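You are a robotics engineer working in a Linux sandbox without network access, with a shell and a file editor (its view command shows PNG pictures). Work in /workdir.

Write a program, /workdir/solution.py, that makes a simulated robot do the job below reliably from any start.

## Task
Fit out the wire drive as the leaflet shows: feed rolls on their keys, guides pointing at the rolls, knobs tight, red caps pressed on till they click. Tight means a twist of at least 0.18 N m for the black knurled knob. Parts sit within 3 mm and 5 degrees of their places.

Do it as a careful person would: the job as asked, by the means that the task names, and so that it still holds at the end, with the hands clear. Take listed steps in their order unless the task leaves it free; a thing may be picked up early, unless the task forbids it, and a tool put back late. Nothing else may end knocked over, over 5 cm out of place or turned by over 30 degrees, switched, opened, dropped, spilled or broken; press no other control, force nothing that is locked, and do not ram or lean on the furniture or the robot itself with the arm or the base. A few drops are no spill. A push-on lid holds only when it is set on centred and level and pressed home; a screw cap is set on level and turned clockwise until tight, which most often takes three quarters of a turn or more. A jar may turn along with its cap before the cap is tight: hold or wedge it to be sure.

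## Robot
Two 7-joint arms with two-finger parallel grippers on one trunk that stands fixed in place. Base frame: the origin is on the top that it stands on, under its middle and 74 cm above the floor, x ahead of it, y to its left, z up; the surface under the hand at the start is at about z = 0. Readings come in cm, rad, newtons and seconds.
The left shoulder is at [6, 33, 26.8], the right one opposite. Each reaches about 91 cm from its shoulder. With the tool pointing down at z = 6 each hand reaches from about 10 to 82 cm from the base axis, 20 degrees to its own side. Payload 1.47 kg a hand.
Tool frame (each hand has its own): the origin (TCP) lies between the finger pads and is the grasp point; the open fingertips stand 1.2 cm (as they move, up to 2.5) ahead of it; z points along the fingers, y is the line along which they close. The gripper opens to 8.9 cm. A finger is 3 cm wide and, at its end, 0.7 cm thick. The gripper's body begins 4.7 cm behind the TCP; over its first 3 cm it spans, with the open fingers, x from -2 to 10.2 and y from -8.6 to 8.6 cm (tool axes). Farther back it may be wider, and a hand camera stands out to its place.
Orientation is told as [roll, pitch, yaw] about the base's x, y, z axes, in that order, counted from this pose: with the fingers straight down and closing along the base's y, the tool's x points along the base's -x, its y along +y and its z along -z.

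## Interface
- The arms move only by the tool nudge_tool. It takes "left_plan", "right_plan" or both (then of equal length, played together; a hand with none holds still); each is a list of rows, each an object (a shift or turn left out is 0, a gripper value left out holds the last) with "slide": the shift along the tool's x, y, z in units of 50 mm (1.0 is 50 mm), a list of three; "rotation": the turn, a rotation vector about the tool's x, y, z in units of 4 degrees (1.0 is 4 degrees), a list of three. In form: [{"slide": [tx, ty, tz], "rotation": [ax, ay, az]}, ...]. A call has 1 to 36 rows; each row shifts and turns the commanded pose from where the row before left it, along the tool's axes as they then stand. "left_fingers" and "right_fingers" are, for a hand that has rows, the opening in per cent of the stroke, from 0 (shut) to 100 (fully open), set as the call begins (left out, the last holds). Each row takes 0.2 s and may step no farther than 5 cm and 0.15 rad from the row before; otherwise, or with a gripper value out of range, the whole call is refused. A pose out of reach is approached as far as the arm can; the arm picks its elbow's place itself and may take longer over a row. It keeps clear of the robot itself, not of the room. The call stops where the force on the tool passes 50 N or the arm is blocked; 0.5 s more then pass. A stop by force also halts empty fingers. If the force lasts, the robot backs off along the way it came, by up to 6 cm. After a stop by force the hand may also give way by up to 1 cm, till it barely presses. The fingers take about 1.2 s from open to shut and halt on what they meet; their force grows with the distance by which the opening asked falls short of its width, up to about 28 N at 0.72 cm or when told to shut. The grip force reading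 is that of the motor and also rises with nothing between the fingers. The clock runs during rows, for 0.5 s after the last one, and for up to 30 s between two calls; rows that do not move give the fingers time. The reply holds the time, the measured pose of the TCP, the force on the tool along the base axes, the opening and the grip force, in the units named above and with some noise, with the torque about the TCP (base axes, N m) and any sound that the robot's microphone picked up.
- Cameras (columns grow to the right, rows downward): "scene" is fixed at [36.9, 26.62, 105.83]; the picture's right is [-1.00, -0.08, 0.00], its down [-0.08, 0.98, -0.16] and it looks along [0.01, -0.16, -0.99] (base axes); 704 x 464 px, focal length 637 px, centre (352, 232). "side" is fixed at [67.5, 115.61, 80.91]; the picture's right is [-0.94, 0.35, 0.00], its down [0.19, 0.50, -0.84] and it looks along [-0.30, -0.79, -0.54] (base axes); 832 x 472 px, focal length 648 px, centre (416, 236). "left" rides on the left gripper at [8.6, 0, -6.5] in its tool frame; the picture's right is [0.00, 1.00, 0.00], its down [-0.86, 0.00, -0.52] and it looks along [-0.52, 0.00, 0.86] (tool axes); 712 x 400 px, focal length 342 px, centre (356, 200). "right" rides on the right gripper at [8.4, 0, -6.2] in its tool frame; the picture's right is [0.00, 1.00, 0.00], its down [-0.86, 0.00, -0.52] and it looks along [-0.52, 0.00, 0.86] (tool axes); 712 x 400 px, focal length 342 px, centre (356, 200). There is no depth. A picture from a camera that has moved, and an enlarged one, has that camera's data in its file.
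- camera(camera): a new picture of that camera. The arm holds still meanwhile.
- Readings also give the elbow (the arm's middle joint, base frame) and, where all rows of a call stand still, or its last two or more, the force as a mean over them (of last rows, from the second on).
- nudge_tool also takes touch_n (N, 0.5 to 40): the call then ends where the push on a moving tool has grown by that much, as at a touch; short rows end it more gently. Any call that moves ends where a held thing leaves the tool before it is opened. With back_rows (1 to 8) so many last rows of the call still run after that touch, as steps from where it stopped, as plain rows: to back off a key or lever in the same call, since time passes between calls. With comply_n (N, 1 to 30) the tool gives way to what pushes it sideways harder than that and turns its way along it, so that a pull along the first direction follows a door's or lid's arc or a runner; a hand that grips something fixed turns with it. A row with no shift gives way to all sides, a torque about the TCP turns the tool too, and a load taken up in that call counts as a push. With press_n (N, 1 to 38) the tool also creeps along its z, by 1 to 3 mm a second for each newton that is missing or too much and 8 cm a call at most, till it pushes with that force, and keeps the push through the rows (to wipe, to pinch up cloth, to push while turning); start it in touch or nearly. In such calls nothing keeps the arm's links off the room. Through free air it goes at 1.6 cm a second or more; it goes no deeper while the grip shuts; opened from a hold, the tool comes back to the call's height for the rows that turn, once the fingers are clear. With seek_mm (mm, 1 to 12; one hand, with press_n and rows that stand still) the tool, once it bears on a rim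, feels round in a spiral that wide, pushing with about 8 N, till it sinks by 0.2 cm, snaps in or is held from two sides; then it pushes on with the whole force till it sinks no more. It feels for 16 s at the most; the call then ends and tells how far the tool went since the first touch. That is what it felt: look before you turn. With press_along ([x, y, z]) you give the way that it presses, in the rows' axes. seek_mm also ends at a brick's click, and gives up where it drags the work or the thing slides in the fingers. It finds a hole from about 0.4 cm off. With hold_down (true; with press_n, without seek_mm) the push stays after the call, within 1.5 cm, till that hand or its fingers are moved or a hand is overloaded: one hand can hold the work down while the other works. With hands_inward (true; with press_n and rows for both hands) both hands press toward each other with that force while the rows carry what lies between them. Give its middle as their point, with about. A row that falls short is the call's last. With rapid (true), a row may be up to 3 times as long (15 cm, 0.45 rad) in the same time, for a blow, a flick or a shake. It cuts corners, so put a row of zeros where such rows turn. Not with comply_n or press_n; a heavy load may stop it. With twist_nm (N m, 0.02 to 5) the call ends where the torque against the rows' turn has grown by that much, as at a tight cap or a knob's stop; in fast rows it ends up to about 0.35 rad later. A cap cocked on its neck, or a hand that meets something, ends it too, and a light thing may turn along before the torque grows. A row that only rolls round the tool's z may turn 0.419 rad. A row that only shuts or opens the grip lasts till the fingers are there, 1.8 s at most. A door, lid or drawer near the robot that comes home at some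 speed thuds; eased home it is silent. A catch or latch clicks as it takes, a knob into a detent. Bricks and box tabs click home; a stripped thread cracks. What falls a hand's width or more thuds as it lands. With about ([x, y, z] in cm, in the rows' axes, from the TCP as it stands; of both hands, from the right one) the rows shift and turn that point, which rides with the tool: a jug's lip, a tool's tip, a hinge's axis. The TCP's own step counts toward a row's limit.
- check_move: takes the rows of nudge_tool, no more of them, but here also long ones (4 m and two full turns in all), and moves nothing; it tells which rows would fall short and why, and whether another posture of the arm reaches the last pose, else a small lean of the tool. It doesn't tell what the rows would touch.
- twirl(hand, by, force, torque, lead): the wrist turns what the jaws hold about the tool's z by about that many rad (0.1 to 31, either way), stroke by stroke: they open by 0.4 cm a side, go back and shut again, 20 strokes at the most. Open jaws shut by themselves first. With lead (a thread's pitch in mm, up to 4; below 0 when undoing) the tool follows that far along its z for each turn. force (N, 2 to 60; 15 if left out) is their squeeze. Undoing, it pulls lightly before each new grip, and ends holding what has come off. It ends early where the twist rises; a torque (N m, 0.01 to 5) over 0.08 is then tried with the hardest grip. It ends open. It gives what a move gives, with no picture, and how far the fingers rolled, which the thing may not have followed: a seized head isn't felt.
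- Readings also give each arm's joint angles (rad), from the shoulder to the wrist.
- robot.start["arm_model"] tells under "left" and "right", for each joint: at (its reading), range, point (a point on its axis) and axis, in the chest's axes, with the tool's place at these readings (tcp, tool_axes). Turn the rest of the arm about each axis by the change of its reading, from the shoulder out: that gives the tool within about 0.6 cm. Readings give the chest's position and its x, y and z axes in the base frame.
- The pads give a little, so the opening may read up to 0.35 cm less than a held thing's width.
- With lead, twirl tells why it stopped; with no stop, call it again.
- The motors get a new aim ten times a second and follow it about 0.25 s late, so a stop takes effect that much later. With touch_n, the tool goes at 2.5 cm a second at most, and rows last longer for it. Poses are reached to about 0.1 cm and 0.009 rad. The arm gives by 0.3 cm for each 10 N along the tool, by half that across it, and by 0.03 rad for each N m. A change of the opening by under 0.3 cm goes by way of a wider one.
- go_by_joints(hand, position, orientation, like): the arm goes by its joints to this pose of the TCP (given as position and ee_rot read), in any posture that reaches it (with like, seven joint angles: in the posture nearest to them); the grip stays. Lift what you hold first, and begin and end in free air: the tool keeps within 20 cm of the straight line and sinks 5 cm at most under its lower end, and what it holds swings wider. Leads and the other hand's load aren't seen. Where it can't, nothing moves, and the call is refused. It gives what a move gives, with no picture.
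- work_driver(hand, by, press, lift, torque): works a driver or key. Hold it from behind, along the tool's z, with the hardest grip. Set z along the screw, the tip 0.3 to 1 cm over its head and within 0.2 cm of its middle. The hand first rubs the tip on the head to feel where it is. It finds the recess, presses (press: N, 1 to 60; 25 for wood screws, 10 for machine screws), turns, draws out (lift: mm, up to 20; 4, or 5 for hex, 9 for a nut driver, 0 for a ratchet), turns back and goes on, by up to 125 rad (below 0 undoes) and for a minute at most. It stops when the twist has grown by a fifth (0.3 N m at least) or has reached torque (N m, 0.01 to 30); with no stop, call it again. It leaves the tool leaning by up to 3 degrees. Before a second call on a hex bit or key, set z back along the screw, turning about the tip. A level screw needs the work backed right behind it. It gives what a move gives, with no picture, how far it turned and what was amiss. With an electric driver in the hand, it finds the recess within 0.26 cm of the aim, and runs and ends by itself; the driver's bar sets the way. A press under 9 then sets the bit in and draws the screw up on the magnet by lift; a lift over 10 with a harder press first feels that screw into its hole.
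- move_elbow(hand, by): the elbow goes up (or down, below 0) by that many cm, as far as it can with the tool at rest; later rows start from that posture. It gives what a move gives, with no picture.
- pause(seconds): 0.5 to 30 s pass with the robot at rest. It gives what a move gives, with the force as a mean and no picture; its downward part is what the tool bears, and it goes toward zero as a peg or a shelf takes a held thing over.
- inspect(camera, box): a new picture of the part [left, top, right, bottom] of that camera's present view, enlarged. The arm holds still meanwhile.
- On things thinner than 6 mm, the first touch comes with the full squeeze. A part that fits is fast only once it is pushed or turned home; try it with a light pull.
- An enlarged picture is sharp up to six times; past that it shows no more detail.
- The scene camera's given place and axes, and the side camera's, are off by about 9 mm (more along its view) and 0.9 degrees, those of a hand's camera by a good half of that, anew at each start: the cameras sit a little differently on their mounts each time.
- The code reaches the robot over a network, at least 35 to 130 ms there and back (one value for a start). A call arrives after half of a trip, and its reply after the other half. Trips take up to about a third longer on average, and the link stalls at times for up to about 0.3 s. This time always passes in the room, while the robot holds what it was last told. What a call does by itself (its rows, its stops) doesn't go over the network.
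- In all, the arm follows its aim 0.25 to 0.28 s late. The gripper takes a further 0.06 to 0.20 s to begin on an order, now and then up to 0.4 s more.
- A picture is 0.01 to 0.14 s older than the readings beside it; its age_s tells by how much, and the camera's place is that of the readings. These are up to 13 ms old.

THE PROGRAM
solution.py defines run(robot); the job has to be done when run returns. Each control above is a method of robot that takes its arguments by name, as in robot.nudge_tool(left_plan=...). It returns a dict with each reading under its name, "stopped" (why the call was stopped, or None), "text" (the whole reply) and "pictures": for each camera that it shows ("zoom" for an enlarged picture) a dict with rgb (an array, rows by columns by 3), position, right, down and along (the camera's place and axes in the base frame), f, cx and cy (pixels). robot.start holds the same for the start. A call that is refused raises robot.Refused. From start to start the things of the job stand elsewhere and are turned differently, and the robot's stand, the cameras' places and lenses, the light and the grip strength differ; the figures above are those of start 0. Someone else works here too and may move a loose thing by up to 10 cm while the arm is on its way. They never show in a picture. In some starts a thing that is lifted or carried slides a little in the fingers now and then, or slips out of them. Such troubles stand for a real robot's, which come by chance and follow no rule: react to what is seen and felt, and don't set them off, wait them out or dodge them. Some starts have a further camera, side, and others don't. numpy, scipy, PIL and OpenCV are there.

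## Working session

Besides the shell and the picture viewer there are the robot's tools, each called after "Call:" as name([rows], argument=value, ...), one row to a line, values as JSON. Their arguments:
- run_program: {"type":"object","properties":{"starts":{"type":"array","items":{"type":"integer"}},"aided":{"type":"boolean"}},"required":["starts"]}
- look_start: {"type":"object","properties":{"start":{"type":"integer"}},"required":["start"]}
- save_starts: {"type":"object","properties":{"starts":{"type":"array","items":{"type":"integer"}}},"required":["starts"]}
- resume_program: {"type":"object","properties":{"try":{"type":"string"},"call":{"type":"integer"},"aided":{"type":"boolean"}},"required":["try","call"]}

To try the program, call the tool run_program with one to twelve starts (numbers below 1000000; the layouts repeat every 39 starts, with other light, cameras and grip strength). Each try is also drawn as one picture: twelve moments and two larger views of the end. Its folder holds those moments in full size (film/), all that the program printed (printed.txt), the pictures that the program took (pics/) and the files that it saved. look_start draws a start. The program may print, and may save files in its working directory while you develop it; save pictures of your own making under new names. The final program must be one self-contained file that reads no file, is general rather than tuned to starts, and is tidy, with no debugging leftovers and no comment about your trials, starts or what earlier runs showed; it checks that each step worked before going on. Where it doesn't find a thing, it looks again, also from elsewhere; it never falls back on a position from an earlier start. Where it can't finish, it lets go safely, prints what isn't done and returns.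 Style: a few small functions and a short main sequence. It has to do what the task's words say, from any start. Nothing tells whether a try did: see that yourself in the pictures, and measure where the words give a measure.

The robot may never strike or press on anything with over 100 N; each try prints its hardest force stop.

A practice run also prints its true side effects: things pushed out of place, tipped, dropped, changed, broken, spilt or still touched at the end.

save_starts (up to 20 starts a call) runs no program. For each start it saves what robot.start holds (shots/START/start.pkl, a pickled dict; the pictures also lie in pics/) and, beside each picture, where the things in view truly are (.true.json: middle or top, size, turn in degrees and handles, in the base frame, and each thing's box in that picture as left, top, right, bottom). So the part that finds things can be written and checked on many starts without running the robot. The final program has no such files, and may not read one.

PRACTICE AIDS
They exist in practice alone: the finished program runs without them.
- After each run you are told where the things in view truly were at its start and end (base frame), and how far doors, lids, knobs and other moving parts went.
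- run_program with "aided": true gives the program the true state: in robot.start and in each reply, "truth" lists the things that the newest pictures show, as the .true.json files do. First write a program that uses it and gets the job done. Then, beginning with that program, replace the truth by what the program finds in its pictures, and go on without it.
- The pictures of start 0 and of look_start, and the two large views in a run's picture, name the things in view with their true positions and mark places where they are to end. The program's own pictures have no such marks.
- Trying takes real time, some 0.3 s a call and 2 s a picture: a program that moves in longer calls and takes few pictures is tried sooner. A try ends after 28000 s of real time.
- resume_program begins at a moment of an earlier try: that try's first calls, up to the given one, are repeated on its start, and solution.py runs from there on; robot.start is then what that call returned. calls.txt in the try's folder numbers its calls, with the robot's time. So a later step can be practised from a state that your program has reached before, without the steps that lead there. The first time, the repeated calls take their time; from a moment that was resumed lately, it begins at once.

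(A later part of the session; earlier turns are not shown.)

```bash
cd /workdir; cat src/a_* src/b_* src/c_*
```

```text
"""Fit out the wire drive: feed rolls, pressure rolls, guides, knobs, bridge, caps.

Lengths are in cm, angles in rad, and poses are 4 x 4 matrices in the robot's base frame.
"""
from collections import Counter
from copy import copy
from dataclasses import dataclass
from functools import cached_property
from itertools import product, zip_longest

import cv2
import numpy as np
from numpy import pi
from numpy.linalg import inv, norm
from scipy import ndimage
from scipy.spatial.transform import Rotation


class Failed(Exception):
    """A step did not work."""


# ---------------------------------------------------------------- geometry

def pose(x=0.0, y=0.0, z=0.0, rx=0.0, ry=0.0, rz=0.0):
    """A shift, and a turn about the fixed x, y and z axes in that order."""
    T = np.eye(4)
    T[:3, :3] = Rotation.from_euler("xyz", [rx, ry, rz]).as_matrix()
    T[:3, 3] = x, y, z
    return T


def apply(T, points):
    return np.asarray(points, float) @ T[:3, :3].T + T[:3, 3]


def turn_of(T):
    return Rotation.from_matrix(T[..., :3, :3]).as_rotvec()


def yaw_of(T):
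    return np.arctan2(T[1, 0], T[0, 0])


def apart(A, B):
    return norm(A[:3, 3] - B[:3, 3])


def unit(vectors):
    return vectors / (norm(vectors, axis=-1, keepdims=True) + 1e-12)


def grid(*ranges):
    return np.array(list(product(*ranges)), float)


def span(half, step):
    return np.arange(-round(half / step), round(half / step) + 1) * step


def wrap(angle):
    return (angle + pi) % (2 * pi) - pi


def circle(count):
    return np.arange(count) * 2 * pi / count


def box(T, x, y, z, rounding=0.0):
    """A solid that spans the given ranges in frame T, with its upright edges rounded."""
    low, high = np.array([x, y, z], float).T
    return inv(T @ pose(*(low + high) / 2)), (high - low) / 2, rounding


def post(T, radius, z):
    return box(T, (-radius, radius), (-radius, radius), z, radius)


def placed(solids, T):
    return [(own @ inv(T), half, rounding) for own, half, rounding in solids]


def grown(solids, by):
    return [(own, half + by, rounding + by) for own, half, rounding in solids]


def distance(solids, points, far=9.0):
    """Distance of each point from the nearest solid: below 0 inside it, and far at the most."""
    flat = np.ascontiguousarray(points.reshape(-1, 3).T, np.float32)
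    nearest, low, high = np.full(flat.shape[1], far, np.float32), flat.min(1), flat.max(1)
    for T, half, rounding in solids:
        if (np.abs(apply(T, (low + high) / 2)) - np.abs(T[:3, :3]) @ (high - low) / 2 < half + far).all():
            x, y, z = (np.abs(np.float32(T[:3, :3]) @ flat + np.float32(T[:3, 3:]))
                       - np.float32(half - [rounding, rounding, 0])[:, None])
            r = np.sqrt(x.clip(0) ** 2 + y.clip(0) ** 2) + np.minimum(np.maximum(x, y), 0) - np.float32(rounding)
            outside = np.sqrt(r.clip(0) ** 2 + z.clip(0) ** 2)
            nearest = np.minimum(nearest, outside + np.minimum(np.maximum(r, z), 0))
    return nearest.reshape(points.shape[:-1])


def riding(poses, balls):
    """The middles of the balls (x, y, z, radius) when they ride on each of the poses."""
    return balls[:, :3] @ poses[..., :3, :3].swapaxes(-1, -2) + poses[..., None, :3, 3]


def gap(solids, poses, balls):
    """For each pose, the clearance of the balls that ride on it."""
    return (distance(solids, riding(poses, balls), balls[:, 3].max() + 3) - balls[:, 3]).min(-1)


def hidden(solids, eye, points):
    """Which of the points lie in or behind a solid, seen from the eye."""
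    behind = np.zeros(points.shape[:-1], bool)
    for T, half, rounding in solids:
        start, half = apply(T, eye), half - [0.15 * rounding, 0.15 * rounding, 0]
        way = apply(T, points) - start + 1e-9
        a, b = (-half - start) / way, (half - start) / way
        behind |= np.maximum(np.minimum(a, b).max(-1), 0) < np.minimum(np.maximum(a, b).min(-1), 1)
    return behind


def beads(a, b, radius, spacing):
    """Balls in a row from a to b."""
    count = 1 + int(np.ceil(norm(np.subtract(a, b)) / spacing))
    return np.c_[np.linspace(a, b, count), np.full(count, radius)]


# ---------------------------------------------------------------- the robot

ORIGIN = np.eye(4)
DOWN = pose(ry=pi)
STROKE = 8.9
GUARD = 1.8  # the distance that the robot keeps from itself
# The right arm stretched upward, from its foot: link, two ends and radius. The left is its mirror image.
LINKS = [(2, (0, 7.5, 26.8), (0, 7.5, 39), 4.8), (2, (0, 0, 40), (0, 0, 47), 5),
         (3, (0, 0, 47), (5.3, 0, 56), 5), (4, (5.3, -9, 56), (-2.5, -9, 67), 4.5),
         (5, (-2.5, 0, 68), (-2.5, 0, 77), 4.5), (5, (-2.5, -6.5, 84), (-2.5, -5.5, 90.4), 3.8),
         (6, (-2.5, 0, 90.4), (-10.1, 0, 90.4), 4.2), (6, (-10.1, 0, 87), (-10.1, 0, 99), 4.2)]
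TRUNK = [post(ORIGIN, 5.05, (0, 5)), post(pose(-1), 4.9, (5, 11)),
         box(ORIGIN, (-12, 6), (-3.2, 3.2), (9, 11.5), 1), post(pose(-1, 0, 11, ry=-0.233), 2.2, (0, 120))]
# Starting values for joints 3, 5 and 6: the plain posture, then those that reach near the arm's own foot.
POSTURES = [(0, 0, 1.1)] + [(s * a, s * b, c) for s in (1, -1) for a, b, c in
                            ((0.8, 0.3, 1.1), (1.3, 1.2, 1.2), (0, 1.6, 0.3), (0.3, 2.6, -0.9), (-0.5, 2.4, -0.9))]
FOLDED = -0.6, 0, 1.3, 0, 2.5  # joints 2 to 6 with the hand drawn in above the arm's foot


def fingertip(opening):
    """How far the fingertips stand ahead of the TCP."""
    return np.sqrt(5.5 ** 2 - (opening / 2 - 0.9) ** 2) - 2.99


def finger_balls(opening):
    """Points on the outside of both fingers."""
    rows = [beads((-half, opening / 2 + out, fingertip(opening) - back),
                  (half, opening / 2 + out, fingertip(opening) - back), 0, 0.5 if back == 0 else 1)
            for back, out, half in ((0, 0, 1.5), (0, 0.7, 1.5), (1, 0.7, 1.5), (1, 1.2, 0.9), (2, 0, 1.5),
                                    (2, 0.7, 1.5), (2.4, 1.2, 0.9), (3.8, 0, 1.5), (3.8, 0.7, 1.5),
                                    (3.8, 2.0, 1.1), (5, 3.3, 1.1), (6.1, 4.1, 1.1))]
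    side = np.vstack(rows)
    return np.vstack([side, side * [1, -1, 1, 1]])


def finger_solids(opening):
    """The fingers as they stand in a hand camera's view."""
    return [box(pose(0, 0, fingertip(opening), rz=turn) @ pose(y=opening / 2), x, y, z) for turn in (0, pi)
            for x, y, z in (((-1.6, 1.6), (0.06, 0.8), (-4, 0.1)), ((-1, 1), (0.7, 1.4), (-4, -1.1)),
                            ((-1.6, 1.6), (0.1, 2.4), (-8, -3.2)), ((-1.6, 1.6), (2, 4.5), (-8, -4.4)))]


def body_balls():
    """The gripper's body with its knuckles, motor box and camera."""
    return np.vstack([beads((0, -4, -6.7), (0, 4, -6.7), 2.1, 1.4), beads((0, -6, -7), (0, 6, -7), 1.5, 12),
                      beads((0, -3, -9.5), (0, 3, -9.5), 3, 2), beads((0, -2, -13), (0, 2, -13), 3.9, 2),
                      beads((-4, -1.5, -9.5), (-4, 1.5, -9.5), 1.8, 1.5), beads((3, 0, -12), (9, 0, -8), 1, 1.5),
                      beads((9.2, 0, -7.3), (9.2, 0, -7.3), 2.5, 1)])


BODY = body_balls()


class Arm:
    """One arm: its kinematics and shape, and the calls that move it."""

    def __init__(self, robot, name):
        self.robot, self.name, self.reply = robot, name, robot.start
        model, chest = robot.start["arm_model"][name], np.array(robot.start["chest position"])
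        self.limits = np.array(model["range"]).T + [[0.07], [-0.07]]
        self.limits[:, 3], self.limits[1, 5] = (0.4, 2.92), 2.6  # the elbow and the wrist keep off their far ends
        self.axes, self.points = np.array(model["axis"]), model["point"] + chest
        self.at, self.tcp = np.array(model["at"]), np.eye(4)
        self.tcp[:3, :3], self.tcp[:3, 3] = np.transpose(model["tool_axes"]), model["tcp"] + chest
        self.foot, self.side = pose(*self.points[0, :2]), np.sign(self.axes[0, 2])
        self.aim, self.heard, self.parked, self.shunned = self.tool, "", None, []
        upright = self.frames(np.zeros(7))
        self.links = [(7, np.c_[apply(self.tcp, BODY[:, :3]), BODY[:, 3]])]
        for link, a, b, radius in LINKS:
            ends = apply(inv(upright[link]) @ self.foot, np.array([a, b]) * [1, self.side, 1])
            self.links.append((link, beads(*ends, radius, 4)))
        self.column = [post(self.foot, 6.4, (0, 1.2)), post(self.foot, 5.2, (0, 32)),
                       box(self.foot, (-9.5, 0), (-2.5, 2.5), (0, 5))]
        self.guard = self.column + [post(self.foot, 7.6, (0, 4)), post(self.foot, 8.2, (4, 32))]  # no hand gets in here

    def frames(self, q):
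        """How each link has moved from the model's posture, for joint angles q (..., 7)."""
        T = np.broadcast_to(ORIGIN, q.shape[:-1] + (4, 4))
        frames = [T]
        for i, (axis, point) in enumerate(zip(self.axes, self.points)):
            K = np.zeros((4, 4))
            K[:3, :3] = np.cross(np.eye(3), axis / norm(axis))
            K[:3, 3] = -K[:3, :3] @ point
            angle = (q[..., i] - self.at[i])[..., None, None]
            T = T @ (ORIGIN + np.sin(angle) * K + (1 - np.cos(angle)) * K @ K)
            frames.append(T)
        return frames

    def forward(self, q):
        return self.frames(q)[7] @ self.tcp

    def inverse(self, goals, q, steps=14):
        """Joint angles near q for each of the goals, and whether they reach it."""
        q = np.array(np.broadcast_to(q, (len(goals), 7)), float)
        for _ in range(steps):
            frames = np.stack(self.frames(q), 1)
            T = frames[:, 7] @ self.tcp
            error = np.c_[goals[:, :3, 3] - T[:, :3, 3], 20 * turn_of(goals @ inv(T))]
            axes = np.einsum("nkij,kj->nki", frames[:, :7, :3, :3], self.axes)
            points = np.einsum("nkij,kj->nki", frames[:, :7, :3, :3], self.points) + frames[:, :7, :3, 3]
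            J = np.concatenate([np.cross(axes, T[:, None, :3, 3] - points), 20 * axes], 2)
            J[:, :6] *= np.where((q <= self.limits[0]) | (q >= self.limits[1]), 0.1, 1)[:, :6, None]
            step = (J @ np.linalg.solve(J.swapaxes(1, 2) @ J + 0.1 * np.eye(6), error[..., None]))[..., 0]
            q += step / np.maximum(1, np.abs(step).max(1, keepdims=True) / 0.5)
            q[:, :6] = np.clip(q[:, :6], *self.limits[:, :6])
        return q, norm(error, axis=1) < 0.05

    def solve(self, goals, postures):
        """Joint angles for each of the goals in its kind of posture, and whether they reach it."""
        wrist = (goals @ [0, 0, -24.7, 1])[:, :3] - self.foot[:3, 3]
        reach = np.clip((norm(wrist[:, :2], axis=1) - 30) / 40, 0, 1)
        q = np.tile([0, -0.5, 0, 2.7, 0, 0, 0], (len(goals), 1))
        q[:, [2, 4, 5]] = postures
        q += np.outer(reach, [0, 1.2, 0, -1.6, 0, 0.3, 0])
        offset = self.forward(q)[:, :2, 3] - self.foot[:2, 3]
        q[:, 0] = self.side * wrap(np.arctan2(wrist[:, 1], wrist[:, 0]) - np.arctan2(offset[:, 1], offset[:, 0]))
        twist = inv(self.forward(q)) @ goals
        q[:, 6] = self.side * np.arctan2(twist[:, 1, 0] - twist[:, 0, 1], twist[:, 0, 0] + twist[:, 1, 1])
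        q, reached = self.inverse(goals, q, 18)
        q[:, 6] = wrap(q[:, 6])
        return q, reached & (np.abs(q[:, 6]) < self.limits[1, 6] - 0.15)

    def link_gap(self, solids, q):
        """Clearance of the links from the solids, and of the wrist and hand from the arm's own first links."""
        frames = self.frames(q)
        points = np.concatenate([riding(frames[link], balls) for link, balls in self.links], -2)
        link, radius = np.array([(link, ball[3]) for link, balls in self.links for ball in balls]).T
        spans = norm(points[..., link < 3, None, :] - points[..., None, link > 5, :], axis=-1)
        return np.min([(distance(solids, points[..., link < 7, :]) - radius[link < 7]).min(-1),
                       (distance(self.column, points[..., link > 4, :]) - radius[link > 4] - GUARD).min(-1),
                       (spans - radius[link < 3, None] - radius[link > 5]).min((-1, -2))], 0)

    def solids(self):
        """The arm where it waits, as an obstacle for the other one."""
        q = self.q if self.parked is None else self.parked
        frames = self.frames(q)
        groups = [(frames[link], balls) for link, balls in self.links[1:]]
        groups.append((self.forward(q), np.array([[0, 0, -1, 5], [0, 0, -8, 7], [9, 0, -7, 3.0]])))
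        return self.guard + grown([post(pose(*apply(T, ball[:3])), ball[3], (-ball[3], ball[3]))
                                   for T, balls in groups for ball in balls[::max(1, len(balls) // 2)]], GUARD)

    def read(self, what):
        return np.array(self.reply[f"{self.name}_{what}"])

    @property
    def q(self):
        return self.read("joint angles")

    @property
    def tool(self):
        return pose(*self.read("position"), *self.read("ee_rot")) @ DOWN

    @property
    def opening(self):
        return float(self.read("width"))

    def call(self, control, aim=None, **arguments):
        """Run a control, and keep track of the commanded pose; returns why it stopped early, if it did."""
        try:
            self.reply = getattr(self.robot, control)(**arguments)
        except self.robot.Refused as refusal:
            raise Failed(f"{control} was refused: {refusal}")
        self.heard += str(self.reply.get("heard") or "")
        arrived = aim is not None and not self.reply["stopped"] and apart(aim, self.tool) < 0.25
        self.aim = aim if arrived else self.tool
        return self.reply["stopped"]

    def nudge(self, rows, aim=None, **options):
        return self.call("nudge_tool", aim, **{f"{self.name}_plan": rows}, **options)

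    def glide(self, goal, step=2.0, **options):
        """Go straight to the goal, by so much in each row, and come to rest."""
        change = inv(self.aim) @ goal
        shift, turn = change[:3, 3], turn_of(change)
        count = int(np.clip(np.ceil(max(norm(shift), 16 * norm(turn)) / step), 1, 34))
        rows = [{"slide": Rotation.from_rotvec(-turn * i / count).apply(shift / count / 5).tolist(),
                 "rotation": (np.degrees(turn / count) / 4).tolist()} for i in range(count)]
        return self.nudge(rows + [{}], goal, **options)

    def move(self, goal, step=2.0, **options):
        """Glide through free air; a second glide makes up for the arm's give where it comes from pressing."""
        for _ in range(2):
            stopped = self.glide(goal, step, **options)
            if stopped:
                break
            if apart(self.tool, goal) < 0.5:
                return
        raise Failed(f"the {self.name} hand did not arrive ({stopped or 'out of reach'})")

    @property
    def down(self):
        """Straight down, in the tool's axes."""
        return (-self.tool[2, :3]).tolist()

    def rest(self):
        self.nudge([{}], self.aim)

    def grip(self, opening):
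        self.nudge([{}], self.aim, **{f"{self.name}_fingers": min(100.0, 100 * opening / STROKE)})

    def swing(self, goal):
        """Go to the joint angles, in short pieces that keep to the checked way; False if the posture strays."""
        stops = np.linspace(self.q, goal, 2 + int(np.abs(goal - self.q)[:6].max() / 0.9))
        return all(self.hop(start, end) for start, end in zip(stops, stops[1:]))

    def hop(self, start, end):
        """One piece of a swing; where it is refused it is halved, and a short one is glided."""
        T = self.forward(end)
        try:
            self.call("go_by_joints", T, hand=self.name, position=T[:3, 3].tolist(), like=end.tolist(),
                      orientation=Rotation.from_matrix((T @ DOWN)[:3, :3]).as_euler("xyz").tolist())
        except Failed:
            note("halving", start, end, T)
            if np.abs(end - start).max() > 0.15:
                return self.hop(start, (start + end) / 2) and self.hop((start + end) / 2, end)
            self.move(T, touch_n=15)
        if self.reply["stopped"]:
            raise Failed(f"the {self.name} arm did not arrive ({self.reply['stopped']})")
        return np.abs(self.q - end).max() < 0.6


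# ---------------------------------------------------------------- ways through the room

def hand_balls(opening, load=None):
    """The whole hand in the tool's frame, with what it carries."""
    return np.vstack([finger_balls(opening), BODY] + ([] if load is None else [load]))


def postures_for(arm, solids, goals, hovers):
    """For each goal, the cost and the angles of the best posture at its hover pose that also reaches the goal."""
    count, kinds = len(goals), len(POSTURES)
    q, reached = arm.solve(np.repeat(goals, kinds, 0), np.tile(POSTURES, (count, 1)))
    above, reached_above = arm.inverse(np.repeat(hovers, kinds, 0), q, 8)
    both = np.stack([q, above], 1)
    slack = np.minimum(both - arm.limits[0], arm.limits[1] - both).min((1, 2))
    good = reached & reached_above & (slack > 0.03) & (np.abs(q - above).max(1) < 0.9)
    cost = np.full(len(q), np.inf)
    if good.any():
        room = arm.link_gap(solids, both[good]).min(1)
        cost[good] = (np.where(room < 0.3, np.inf, 0.3 * np.maximum(0, 3 - room))
                      + 3 * np.maximum(0, 0.3 - slack[good]) + 0.2 * np.abs(q[good, 2]) + 1.5 * (q[good, 5] < 0)
                      + np.abs(above[good] - arm.q) @ [0.05, 0.05, 0.1, 0.05, 0.15, 0.05, 0.04]
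                      + sum(4 * (np.abs(above[good] - failed).max(1) < 0.5) for failed in arm.shunned))
    best = cost.reshape(count, kinds).argmin(1) + kinds * np.arange(count)
    return cost[best], above[best]


def route(arm, start, goal, solids, hand):
    """Joint angles to pass on a way to the goal that is clear for the arm and the hand's balls; grown from both ends."""
    ends, chance = np.array([start, goal]), np.random.default_rng(0)

    def room(q):
        return np.minimum(arm.link_gap(solids, q) + 1, gap(solids + arm.guard, arm.forward(q), hand))

    def clear(a, b):
        q = np.linspace(a, b, 3 + int(np.abs(b - a) @ [14, 14, 10, 10, 6, 6, 3]))
        needed = np.minimum(2.5, at_ends - 0.15 + 3 * norm(q[:, None] - ends, axis=2)).min(1)
        return all((room(q[i::3]) >= needed[i::3]).all() for i in (1, 0, 2))

    def step(q, attempt):
        T = arm.forward(q)
        if attempt < 6:
            return arm.inverse((pose(z=max(3, 19 + attempt // 2 * 7 - T[2, 3])) @ T)[None], q)[0][0]
        if attempt < 8:
            return np.array([q[0], *FOLDED, q[6]])
        if attempt % 4 < 2:
            return arm.inverse((pose(*chance.normal((0, 0, 6), 9)) @ T)[None], q)[0][0]
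        return q + chance.normal(0, [0.6, 0.3, 0.4, 0.3, 0.4, 0.4, 0.8])

    def shortened(way):
        far = next(i for i in range(len(way) - 1, 0, -1) if i == 1 or clear(way[0], way[i]))
        return [way[far]] + (shortened(way[far:]) if far < len(way) - 1 else [])

    at_ends, trees = room(ends), [[[q]] for q in ends]
    if clear(*ends):
        return [goal]
    for attempt in range(500):
        tree, other = trees[attempt % 2], trees[1 - attempt % 2]
        branch = tree[-1 if attempt < 8 else chance.integers(len(tree))]
        q = step(branch[-1], attempt).clip(*arm.limits)
        if (arm.forward(q)[2, 2:] < (0.2, 70)).all() and clear(branch[-1], q):
            tree.append(branch + [q])
            meeting = min(other, key=lambda way: norm(way[-1] - q) + chance.random() * (attempt > 7) - 0.3 * len(way))
            if clear(q, meeting[-1]):
                return shortened((tree[-1] + meeting[::-1])[::1 - 2 * (attempt % 2)])
    raise Failed(f"there is no clear way for the {arm.name} arm")
```

```bash
cd /workdir; cat src/d_* src/e_* src/f_*
```

```text
# ---------------------------------------------------------------- shapes

RED, GREEN, YELLOW, DARK, GREY, TABLE = range(6)


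def lathe(profile, T=ORIGIN, count=24):
    """Rings about the z axis, one for each (radius, height) of the profile."""
    radius, z = np.array(profile, float).T[:, :, None]
    radius, angle = radius / np.cos(pi / count), circle(count) + pi / count
    return apply(T, np.stack([radius * np.cos(angle), radius * np.sin(angle), z + 0 * angle], -1))


def brick(x, y, z, T=ORIGIN):
    return apply(T, lathe([(0, z[0]), (1, z[0]), (1, z[1]), (0, z[1])], count=4) * [x, y, 1])


def hole(x, y, T, count=24):
    """The rim of a hole that goes down from T, with these half widths."""
    return apply(T, lathe([(1.01, 0.002), (1, 0.002), (1, -0.1)], count=count) * [x, y, 1])


class Shape:
    """Surfaces given as rings and their tones, with points along their edges and on their faces."""

    def __init__(self, *surfaces, spacing=0.25):
        quads, tones, edges = [], [], []
        for rings, tone in surfaces:
            after = np.roll(rings, -1, 1)
            face = len(quads) + np.arange(rings[1:, :, 0].size).reshape(len(rings) - 1, -1)
            quads += list(np.stack([rings[:-1], after[:-1], after[1:], rings[1:]], 2).reshape(-1, 4, 3))
            tones += list(np.repeat(np.broadcast_to(tone, len(face)), face.shape[1]))
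            for a, b, one, other in ((rings[1:-1], after[1:-1], face[:-1], face[1:]),
                                     (rings[:-1], rings[1:], np.roll(face, 1, 1), face)):
                edges += zip(a.reshape(-1, 3), b.reshape(-1, 3), one.ravel(), other.ravel())
        self.quads, tones = np.array(quads), np.array(tones)
        areas = np.cross(self.quads[:, 2] - self.quads[:, 0], self.quads[:, 3] - self.quads[:, 1])
        self.normals, areas = unit(areas), norm(areas, axis=1)
        self.inward = np.cross(self.normals[:, None], np.roll(self.quads, -1, 1) - self.quads)
        rows = [(a + (b - a) * (i + 0.5) / count, unit(b - a), (one, other)) for a, b, one, other in edges
                for count in [int(norm(b - a) / spacing + 0.8)] for i in range(count)]
        self.points, self.tangents, self.sides = (np.array(column) for column in zip(*rows))
        one, other = self.sides.T
        self.sharp = ((self.normals[one] * self.normals[other]).sum(1) < 0.75) | (tones[one] != tones[other])
        chance = np.random.default_rng(0)
        self.faces = chance.choice(len(areas), 200, p=areas / areas.sum())
        self.spots = np.einsum("nk,nki->ni", chance.dirichlet([2] * 4, 200), self.quads[self.faces])
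        self.tones = tones[self.faces]

    def seen(self, T, eye, blockers=()):
        """Which edge points and which face points the eye sees when the shape stands at T."""
        own_eye = apply(inv(T), eye)
        height = ((own_eye - self.quads[:, 0]) * self.normals).sum(1)
        front = height > 0
        one, other = front[self.sides].T
        seen = np.r_[(one != other) | (one & self.sharp), front[self.faces]]
        points = np.vstack([self.points, self.spots])[seen]
        rays = own_eye - points
        share = 1 - height[front] / (rays @ self.normals[front].T + 1e-12)
        i, k = np.nonzero((share * norm(rays, axis=1)[:, None] > 0.03) & (share < 1))
        hits, k = points[i] + share[i, k, None] * rays[i], np.flatnonzero(front)[k]
        inside = (np.einsum("nki,nki->nk", hits[:, None] - self.quads[k], self.inward[k]) >= -1e-9).all(1)
        seen[seen] = ~(np.isin(np.arange(len(points)), i[inside]) | hidden(blockers, eye, apply(T, points)))
        return seen[:len(self.points)], seen[len(self.points):]


# ---------------------------------------------------------------- pictures

class View:
    """A picture in logarithmic colours, with its camera's pose and lens, the table's colour and what is in the way."""

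    def __init__(self, shade, T, f, centre, table=None, blockers=()):
        self.shade, self.T, self.f, self.centre, self.table, self.blockers = shade, T, f, centre, table, list(blockers)
        self.eye, self.size = T[:3, 3], np.array(shade.shape[1::-1])

    @staticmethod
    def of(picture, T=None, blockers=()):
        if T is None:
            T = pose(*picture["position"])
            T[:3, :3] = Rotation.from_matrix(np.transpose([picture[k] for k in ("right", "down", "along")])).as_matrix()
        centre = np.array([picture["cx"], picture["cy"]]) - 0.5
        return View(np.log(np.float32(picture["rgb"]) + 8), T, picture["f"], centre, None, blockers)

    def project(self, points):
        q = (points - self.eye) @ self.T[:3, :3]
        return q[..., :2] / np.maximum(q[..., 2:], 0.1) * self.f + self.centre

    def onto(self, pixels, z):
        """Where the rays through the pixels meet the level z."""
        rays = (pixels - self.centre) / self.f @ self.T[:3, :2].T + self.T[:3, 2]
        return self.eye + rays * (z - self.eye[2]) / np.minimum(rays[..., 2:], -1e-3)

    def scale(self, point):
        """Pixels for each cm at the point."""
        return self.f / max((point - self.eye) @ self.T[:3, 2], 1)

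    def shows(self, points):
        pixels = self.project(points)
        return ((pixels > 3) & (pixels < self.size - 4)).all(-1)

    def pixels(self):
        return np.stack(np.meshgrid(*map(np.arange, self.size)), -1)

    def blocked(self, solids, z):
        """For each pixel, whether a solid hides the level z."""
        coarse = hidden(solids + self.blockers, self.eye, self.onto(self.pixels()[1::4, 1::4], z))
        return cv2.resize(np.float32(coarse), self.size.tolist()) > 0.1

    def at(self, pixels):
        return cv2.remap(self.shade, np.float32(pixels), None, cv2.INTER_LINEAR, borderMode=cv2.BORDER_REPLICATE)

    def patch(self, point, half, scale):
        """The part of the picture round the point, at so many pixels for each cm."""
        zoom, size = scale / self.scale(point), int(2 * half * scale)
        shift = size / 2 - zoom * self.project(point)
        shade = cv2.GaussianBlur(self.shade, (0, 0), 0.4 / zoom) if zoom < 0.8 else self.shade
        shade = cv2.warpAffine(shade, np.c_[zoom * np.eye(2), shift], (size, size), borderMode=cv2.BORDER_REPLICATE)
        return View(shade, self.T, self.f * zoom, self.centre * zoom + shift, self.table, self.blockers)

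    @cached_property
    def tones(self):
        """How far each pixel is red, green, yellow, dark, grey or like the table."""
        r, g, b = np.moveaxis(cv2.GaussianBlur(self.shade, (0, 0), 1) - np.float32(self.table), -1, 0)
        red, green, yellow, dark, blue = np.clip([(r - g - 0.3 - 0.4 * np.maximum(g - b, 0)) / 0.2, (g - r - 0.28) / 0.2,
                                                  (g - b - 0.15) / 0.2, (-np.maximum(r, g) - 0.5) / 0.3,
                                                  (b - r - 0.04) / 0.07], 0, 1)
        plain = 1 - np.maximum.reduce([red, green, yellow])
        return np.array([red, green, yellow * np.clip((r - g + 0.1) / 0.1, 0, 1) * (1 - red), dark * plain,
                         blue * plain * (1 - dark), (1 - blue) * plain * (1 - dark)])

    @cached_property
    def edges(self):
        """How near each pixel is to an edge, for eight directions."""
        smooth = cv2.GaussianBlur(self.shade, (0, 0), 0.7)
        du, dv = cv2.Sobel(smooth, -1, 1, 0) / 8, cv2.Sobel(smooth, -1, 0, 1) / 8
        total, layers = norm(np.hypot(du, dv), axis=-1) + 1e-6, []
        for angle in circle(8) / 2:
            across = norm(du * np.float32(np.cos(angle)) + dv * np.float32(np.sin(angle)), axis=-1)
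            layers.append(cv2.GaussianBlur(across / (across + 0.04) * (across / total) ** 4, (0, 0), 0.8))
        return np.array(layers)


def outline(view, shape, T, edges):
    """The chosen edge points of the shape at T, and the directions across these edges in the picture."""
    points = apply(T, shape.points[edges])
    along = unit(view.project(points + 0.01 * shape.tangents[edges] @ T[:3, :3].T) - view.project(points))
    return points, along[:, ::-1] * [1, -1]


def match(view, shape, poses, shifts, blockers=(), tone_weight=0.0):
    """Try each pose at each shift; the best one and its score."""
    def score(layers, which, points):
        u, v = np.moveaxis(np.clip(view.project(points + shifts[:, None]) + 0.5, 0, view.size - 1).astype(int), -1, 0)
        return layers[which, v, u].sum(1) / (len(points) + 2)

    best = poses[0], 0.0
    for T in poses:
        edges, faces = shape.seen(T, view.eye, [*blockers, *view.blockers])
        points, across = outline(view, shape, T, edges)
        directions = np.round(np.arctan2(across[:, 1], across[:, 0]) * 8 / pi).astype(int) % 8
        scores = (1 - tone_weight) * score(view.edges, directions, points)
        if tone_weight:
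            scores += tone_weight * score(view.tones, shape.tones[faces], apply(T, shape.spots[faces]))
        if scores.max() > best[1]:
            best = pose(*shifts[scores.argmax()]) @ T, scores.max()
    return best


def settle(errors, spread, tolerance, rounds=4):
    """The values, each within about its spread of zero, that bring most of the errors within the tolerance."""
    x = np.zeros(len(spread))
    for _ in range(rounds):
        e = errors(x * spread)
        J = np.transpose([errors((x + 1e-4 * step) * spread) - e for step in np.eye(len(x))]) / 1e-4
        weighted = J.T * 40 / len(e) / (tolerance ** 2 + e ** 2)
        x -= np.linalg.solve(weighted @ J + np.eye(len(x)), weighted @ e + x)
    return x * spread


@dataclass
class Fit:
    """A shape's pose, the share of its edges that the picture bears out, and where it shows them."""
    pose: np.ndarray
    support: float = 0.0
    count: int = 0
    points: np.ndarray = None
    pixels: np.ndarray = None
    across: np.ndarray = None

    def errors(self, view, T):
        """How far the edges of the shape at T lie from those in the picture, in cm."""
        return ((view.project(apply(T, self.points)) - self.pixels) * self.across).sum(1) / view.scale(self.pose[:3, 3])


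def refine(view, shape, start, spread, blockers=(), axes=ORIGIN, reaches=(0.25, 0.15, 0.08, 0.06)):
    """Draw the shape's edges onto the picture's, moving it by about spread (x, y, z, rx, ry, rz in the axes)."""
    frame = axes.copy()
    frame[:3, 3] = apply(start, shape.spots.mean(0))
    scale, fit = view.scale(frame[:3, 3]), Fit(start)

    def moved(x):
        return frame @ pose(*x) @ inv(frame) @ start

    for reach in reaches:
        edges = shape.seen(fit.pose, view.eye, [*blockers, *view.blockers])[0] & view.shows(apply(fit.pose, shape.points))
        if edges.sum() < 12:
            return Fit(start)
        points, across = outline(view, shape, fit.pose, edges)
        steps = span(max(reach * scale, 1.5) + 2, 0.5)
        lines = view.project(points)[:, None] + steps[:, None] * across[:, None]
        slope = 2 * norm(ndimage.gaussian_filter1d(view.at(lines), max(1.6, scale / 30), axis=1, order=1), axis=2)
        left, middle, right = slope[:, 2:-4], slope[:, 3:-3], slope[:, 4:-2]
        peaks = (middle > left) & (middle >= right) & (middle > 0.025 / max(1, scale / 40))
        k = (peaks * np.sqrt(middle) * np.exp(-(steps[3:-3] / steps[-3]) ** 2)).argmax(1)
        i = np.flatnonzero(peaks[np.arange(len(k)), k])
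        if len(i) < 10:
            return Fit(start)
        a, b, c = left[i, k[i]], middle[i, k[i]], right[i, k[i]]
        pixels = lines[i, k[i] + 3] + (0.25 * (a - c) / (a - 2 * b + c))[:, None] * across[i]
        fit = Fit(fit.pose, 0, edges.sum(), shape.points[edges][i], pixels, across[i])
        fit.pose = moved(settle(lambda x: fit.errors(view, moved(x)), np.array(spread), reach / 3))
        fit.support = (np.abs(fit.errors(view, fit.pose)) < 0.04 + 0.5 / scale).sum() / edges.sum()
    return fit


# ---------------------------------------------------------------- the drive and its parts
# The drive's frame lies on its plate, with x from IN to OUT and y toward the motor.

PLATE = 7.8
TIGHT = 0.26  # N m on a knob, of which 0.18 are needed
TABLE_TOP = box(ORIGIN, (-200, 200), (-200, 200), (-50, 0))
SHAFTS = [pose(x, -1.9) for x in (-3.4, 3.4)]
AXLES = [pose(x, 1.9) for x in (-3.4, 3.4)]
SOCKETS = [pose(x) for x in (-7.8, 0, 7.8)]
DRIVE = Shape(*[(hole(0.75, 0.555, T @ pose(z=-0.07), 4), DARK) for T in SOCKETS],
              *[(lathe([(0, 0), (r, 0), (r, 0.2), (r - 0.02, 0.25), (r - 0.07, 0.27), (0, 0.27)], T), DARK)
                for r, posts in ((1.19, SHAFTS), (0.99, AXLES)) for T in posts], spacing=0.18)
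RACK = pose(20, 7, -PLATE)
LEAN = pose(rx=-0.52)
# The leaflet's drawings: how far across and up the sheet, and how dark.
DRAWINGS = [(-15.3, 22.3, 2), (-5.2, 21.3, 1), (4.8, 21.3, 1), (15, 21.3, 1), (-15.3, 12.3, 1), (-5.2, 12.3, 1),
            (4.8, 10.5, 0.7), (-10, 4.3, 2), (10, 3, 2)]


def pins(drive):
    return ([post(drive @ T, 0.5, (0.3, 3.25)) for T in AXLES] + [post(drive @ T, 0.7, (0.3, 1.45)) for T in SHAFTS]
            + [post(drive @ T, 0.3, (1.45, 2.6)) for T in SHAFTS])


@dataclass(eq=False)
class Kind:
    """A kind of part. Its frame lies in the middle of its foot, and x points to its nose or keyway."""
    name: str
    shape: Shape
    solids: list
    rests: list  # how it can lie on the table, upright first
    pinches: list  # where the pads may close along y, and the width there
    spins: int  # how many equal pinches there are round its z axis
    twins: int  # how many turns about its z axis fit the drive equally

    @property
    def size(self):
        """How far it stands out from its middle."""
        return norm(self.shape.points - Part(self, ORIGIN).middle, axis=1).max()

    def balls(self, T):
        """Points on its surface when it stands at T."""
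        return np.pad(apply(T, self.shape.spots[::2]), ((0, 0), (0, 1)))


@dataclass(eq=False)
class Part:
    kind: Kind
    pose: np.ndarray
    quality: float = 1.0  # 0 for one that is in doubt

    @property
    def middle(self):
        return apply(self.pose, inv(self.kind.solids[0][0])[:3, 3])

    @property
    def upright(self):
        return self.pose[2, 2] > 0.9

    def solids(self):
        return placed(self.kind.solids, self.pose)


def round_kind(name, tones, radius, height, pinch, profile, twins=24):
    rests = [ORIGIN, pose(0, height / 2, radius, rx=pi / 2)] + [pose(z=height, rx=pi)] * (height > radius)
    return Kind(name, Shape((lathe(profile), tones)), [post(ORIGIN, radius, (0, height))], rests,
                [(pose(z=pinch), 2 * radius)], 24, twins)


def roll(name, tones, bore, twins):
    profile = [(bore, 0), (1.08, 0), (1.79, 0), (1.79, 1.19), (1.08, 1.19), (bore, 1.19), (bore, 0)]
    return round_kind(name, tones, 1.8, 1.2, 0.75, profile, twins)


def guide(name, tone, *profiles, twins=1):
    """A block on its peg, with a nose or funnel ahead and behind."""
    ends = [(profile, pose(z=1.88, ry=side * pi / 2)) for profile, side in zip(profiles, (1, -1))]
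    shape = Shape((brick(0.7, 0.5, (0, 1)), tone), (brick(0.99, 0.69, (1.01, 3.59)), tone),
                  *[(lathe(profile, T, 12), tone) for profile, T in ends])
    solids = [box(ORIGIN, (-1, 1), (-0.7, 0.7), (0, 3.6))] + [post(T, p[0][0] + 0.1, (1, p[-1][1])) for p, T in ends]
    rests = [ORIGIN, pose(0, 1.8, 0.7, rx=pi / 2), pose(0, -1.8, 0.7, rx=-pi / 2), pose(z=3.6, rx=pi)]
    pinches = [(pose(z=2.0), 1.4), (pose(z=3.1), 1.4), (pose(z=3.1, rz=pi / 2), 2.0),
               (pose(z=1.8, rx=pi / 2), 3.6), (pose(z=1.8, rx=-pi / 2), 3.6)]
    return Kind(name, shape, solids, rests, pinches, 2, twins)


NOSE = [(0.4, 1), (0.4, 2.1), (0.16, 3), (0, 3)]
SHORT_NOSE = [(0.4, 1), (0.4, 1.3), (0.16, 2.2), (0, 2.2)]
FUNNEL = [(0.4, 1), (0.68, 2.2), (0, 2.2)]
FEED_ROLL = roll("feed roll", GREY, 0.76, 1)
PRESSURE_ROLL = roll("pressure roll", [YELLOW, DARK, DARK, DARK, YELLOW, YELLOW], 0.56, 24)
INLET = guide("green guide", GREEN, NOSE, FUNNEL)
MIDDLE = guide("white guide", GREY, SHORT_NOSE, SHORT_NOSE, twins=2)
OUTLET = guide("brass guide", YELLOW, NOSE)
KNOB = round_kind("knob", DARK, 1.3, 2.6, 1.85,
                  [(0, 0), (0.98, 0), (0.98, 1.1), (1.25, 1.1), (1.25, 2.4), (1.13, 2.6), (0, 2.6)])
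CAP = round_kind("cap", RED, 0.9, 1.5, 0.8, [(0, 0), (0.9, 0), (0.9, 1.28), (0.7, 1.5), (0, 1.5)])
BRIDGE = Kind("bridge",
              Shape((brick(4.59, 0.89, (0, 1)), YELLOW), *[(hole(0.54, 0.54, pose(x, 0, 1)), DARK) for x in (-3.4, 3.4)]),
              [box(ORIGIN, (-4.6, 4.6), (-0.9, 0.9), (0, 1))], [ORIGIN, pose(0, 0.5, 0.9, rx=pi / 2)],
              [(pose(x, 0, 0.7), 1.8) for x in (0, 2.75, -2.75)], 2, 2)
KINDS = [FEED_ROLL, PRESSURE_ROLL, INLET, MIDDLE, OUTLET, KNOB, BRIDGE, CAP]
# The leaflet's steps: each part, and where its foot comes to rest in the drive's frame.
JOB = ([(FEED_ROLL, T @ pose(z=0.28)) for T in SHAFTS] + [(PRESSURE_ROLL, T @ pose(z=0.28)) for T in AXLES]
       + [(INLET, SOCKETS[0] @ pose(z=-1)), (MIDDLE, SOCKETS[1] @ pose(z=-1)), (OUTLET, SOCKETS[2] @ pose(z=-1, rz=pi))]
       + [(KNOB, T @ pose(z=1.48)) for T in SHAFTS] + [(BRIDGE, pose(0, 1.9, 1.48))]
       + [(CAP, T @ pose(z=2.48)) for T in AXLES])
```

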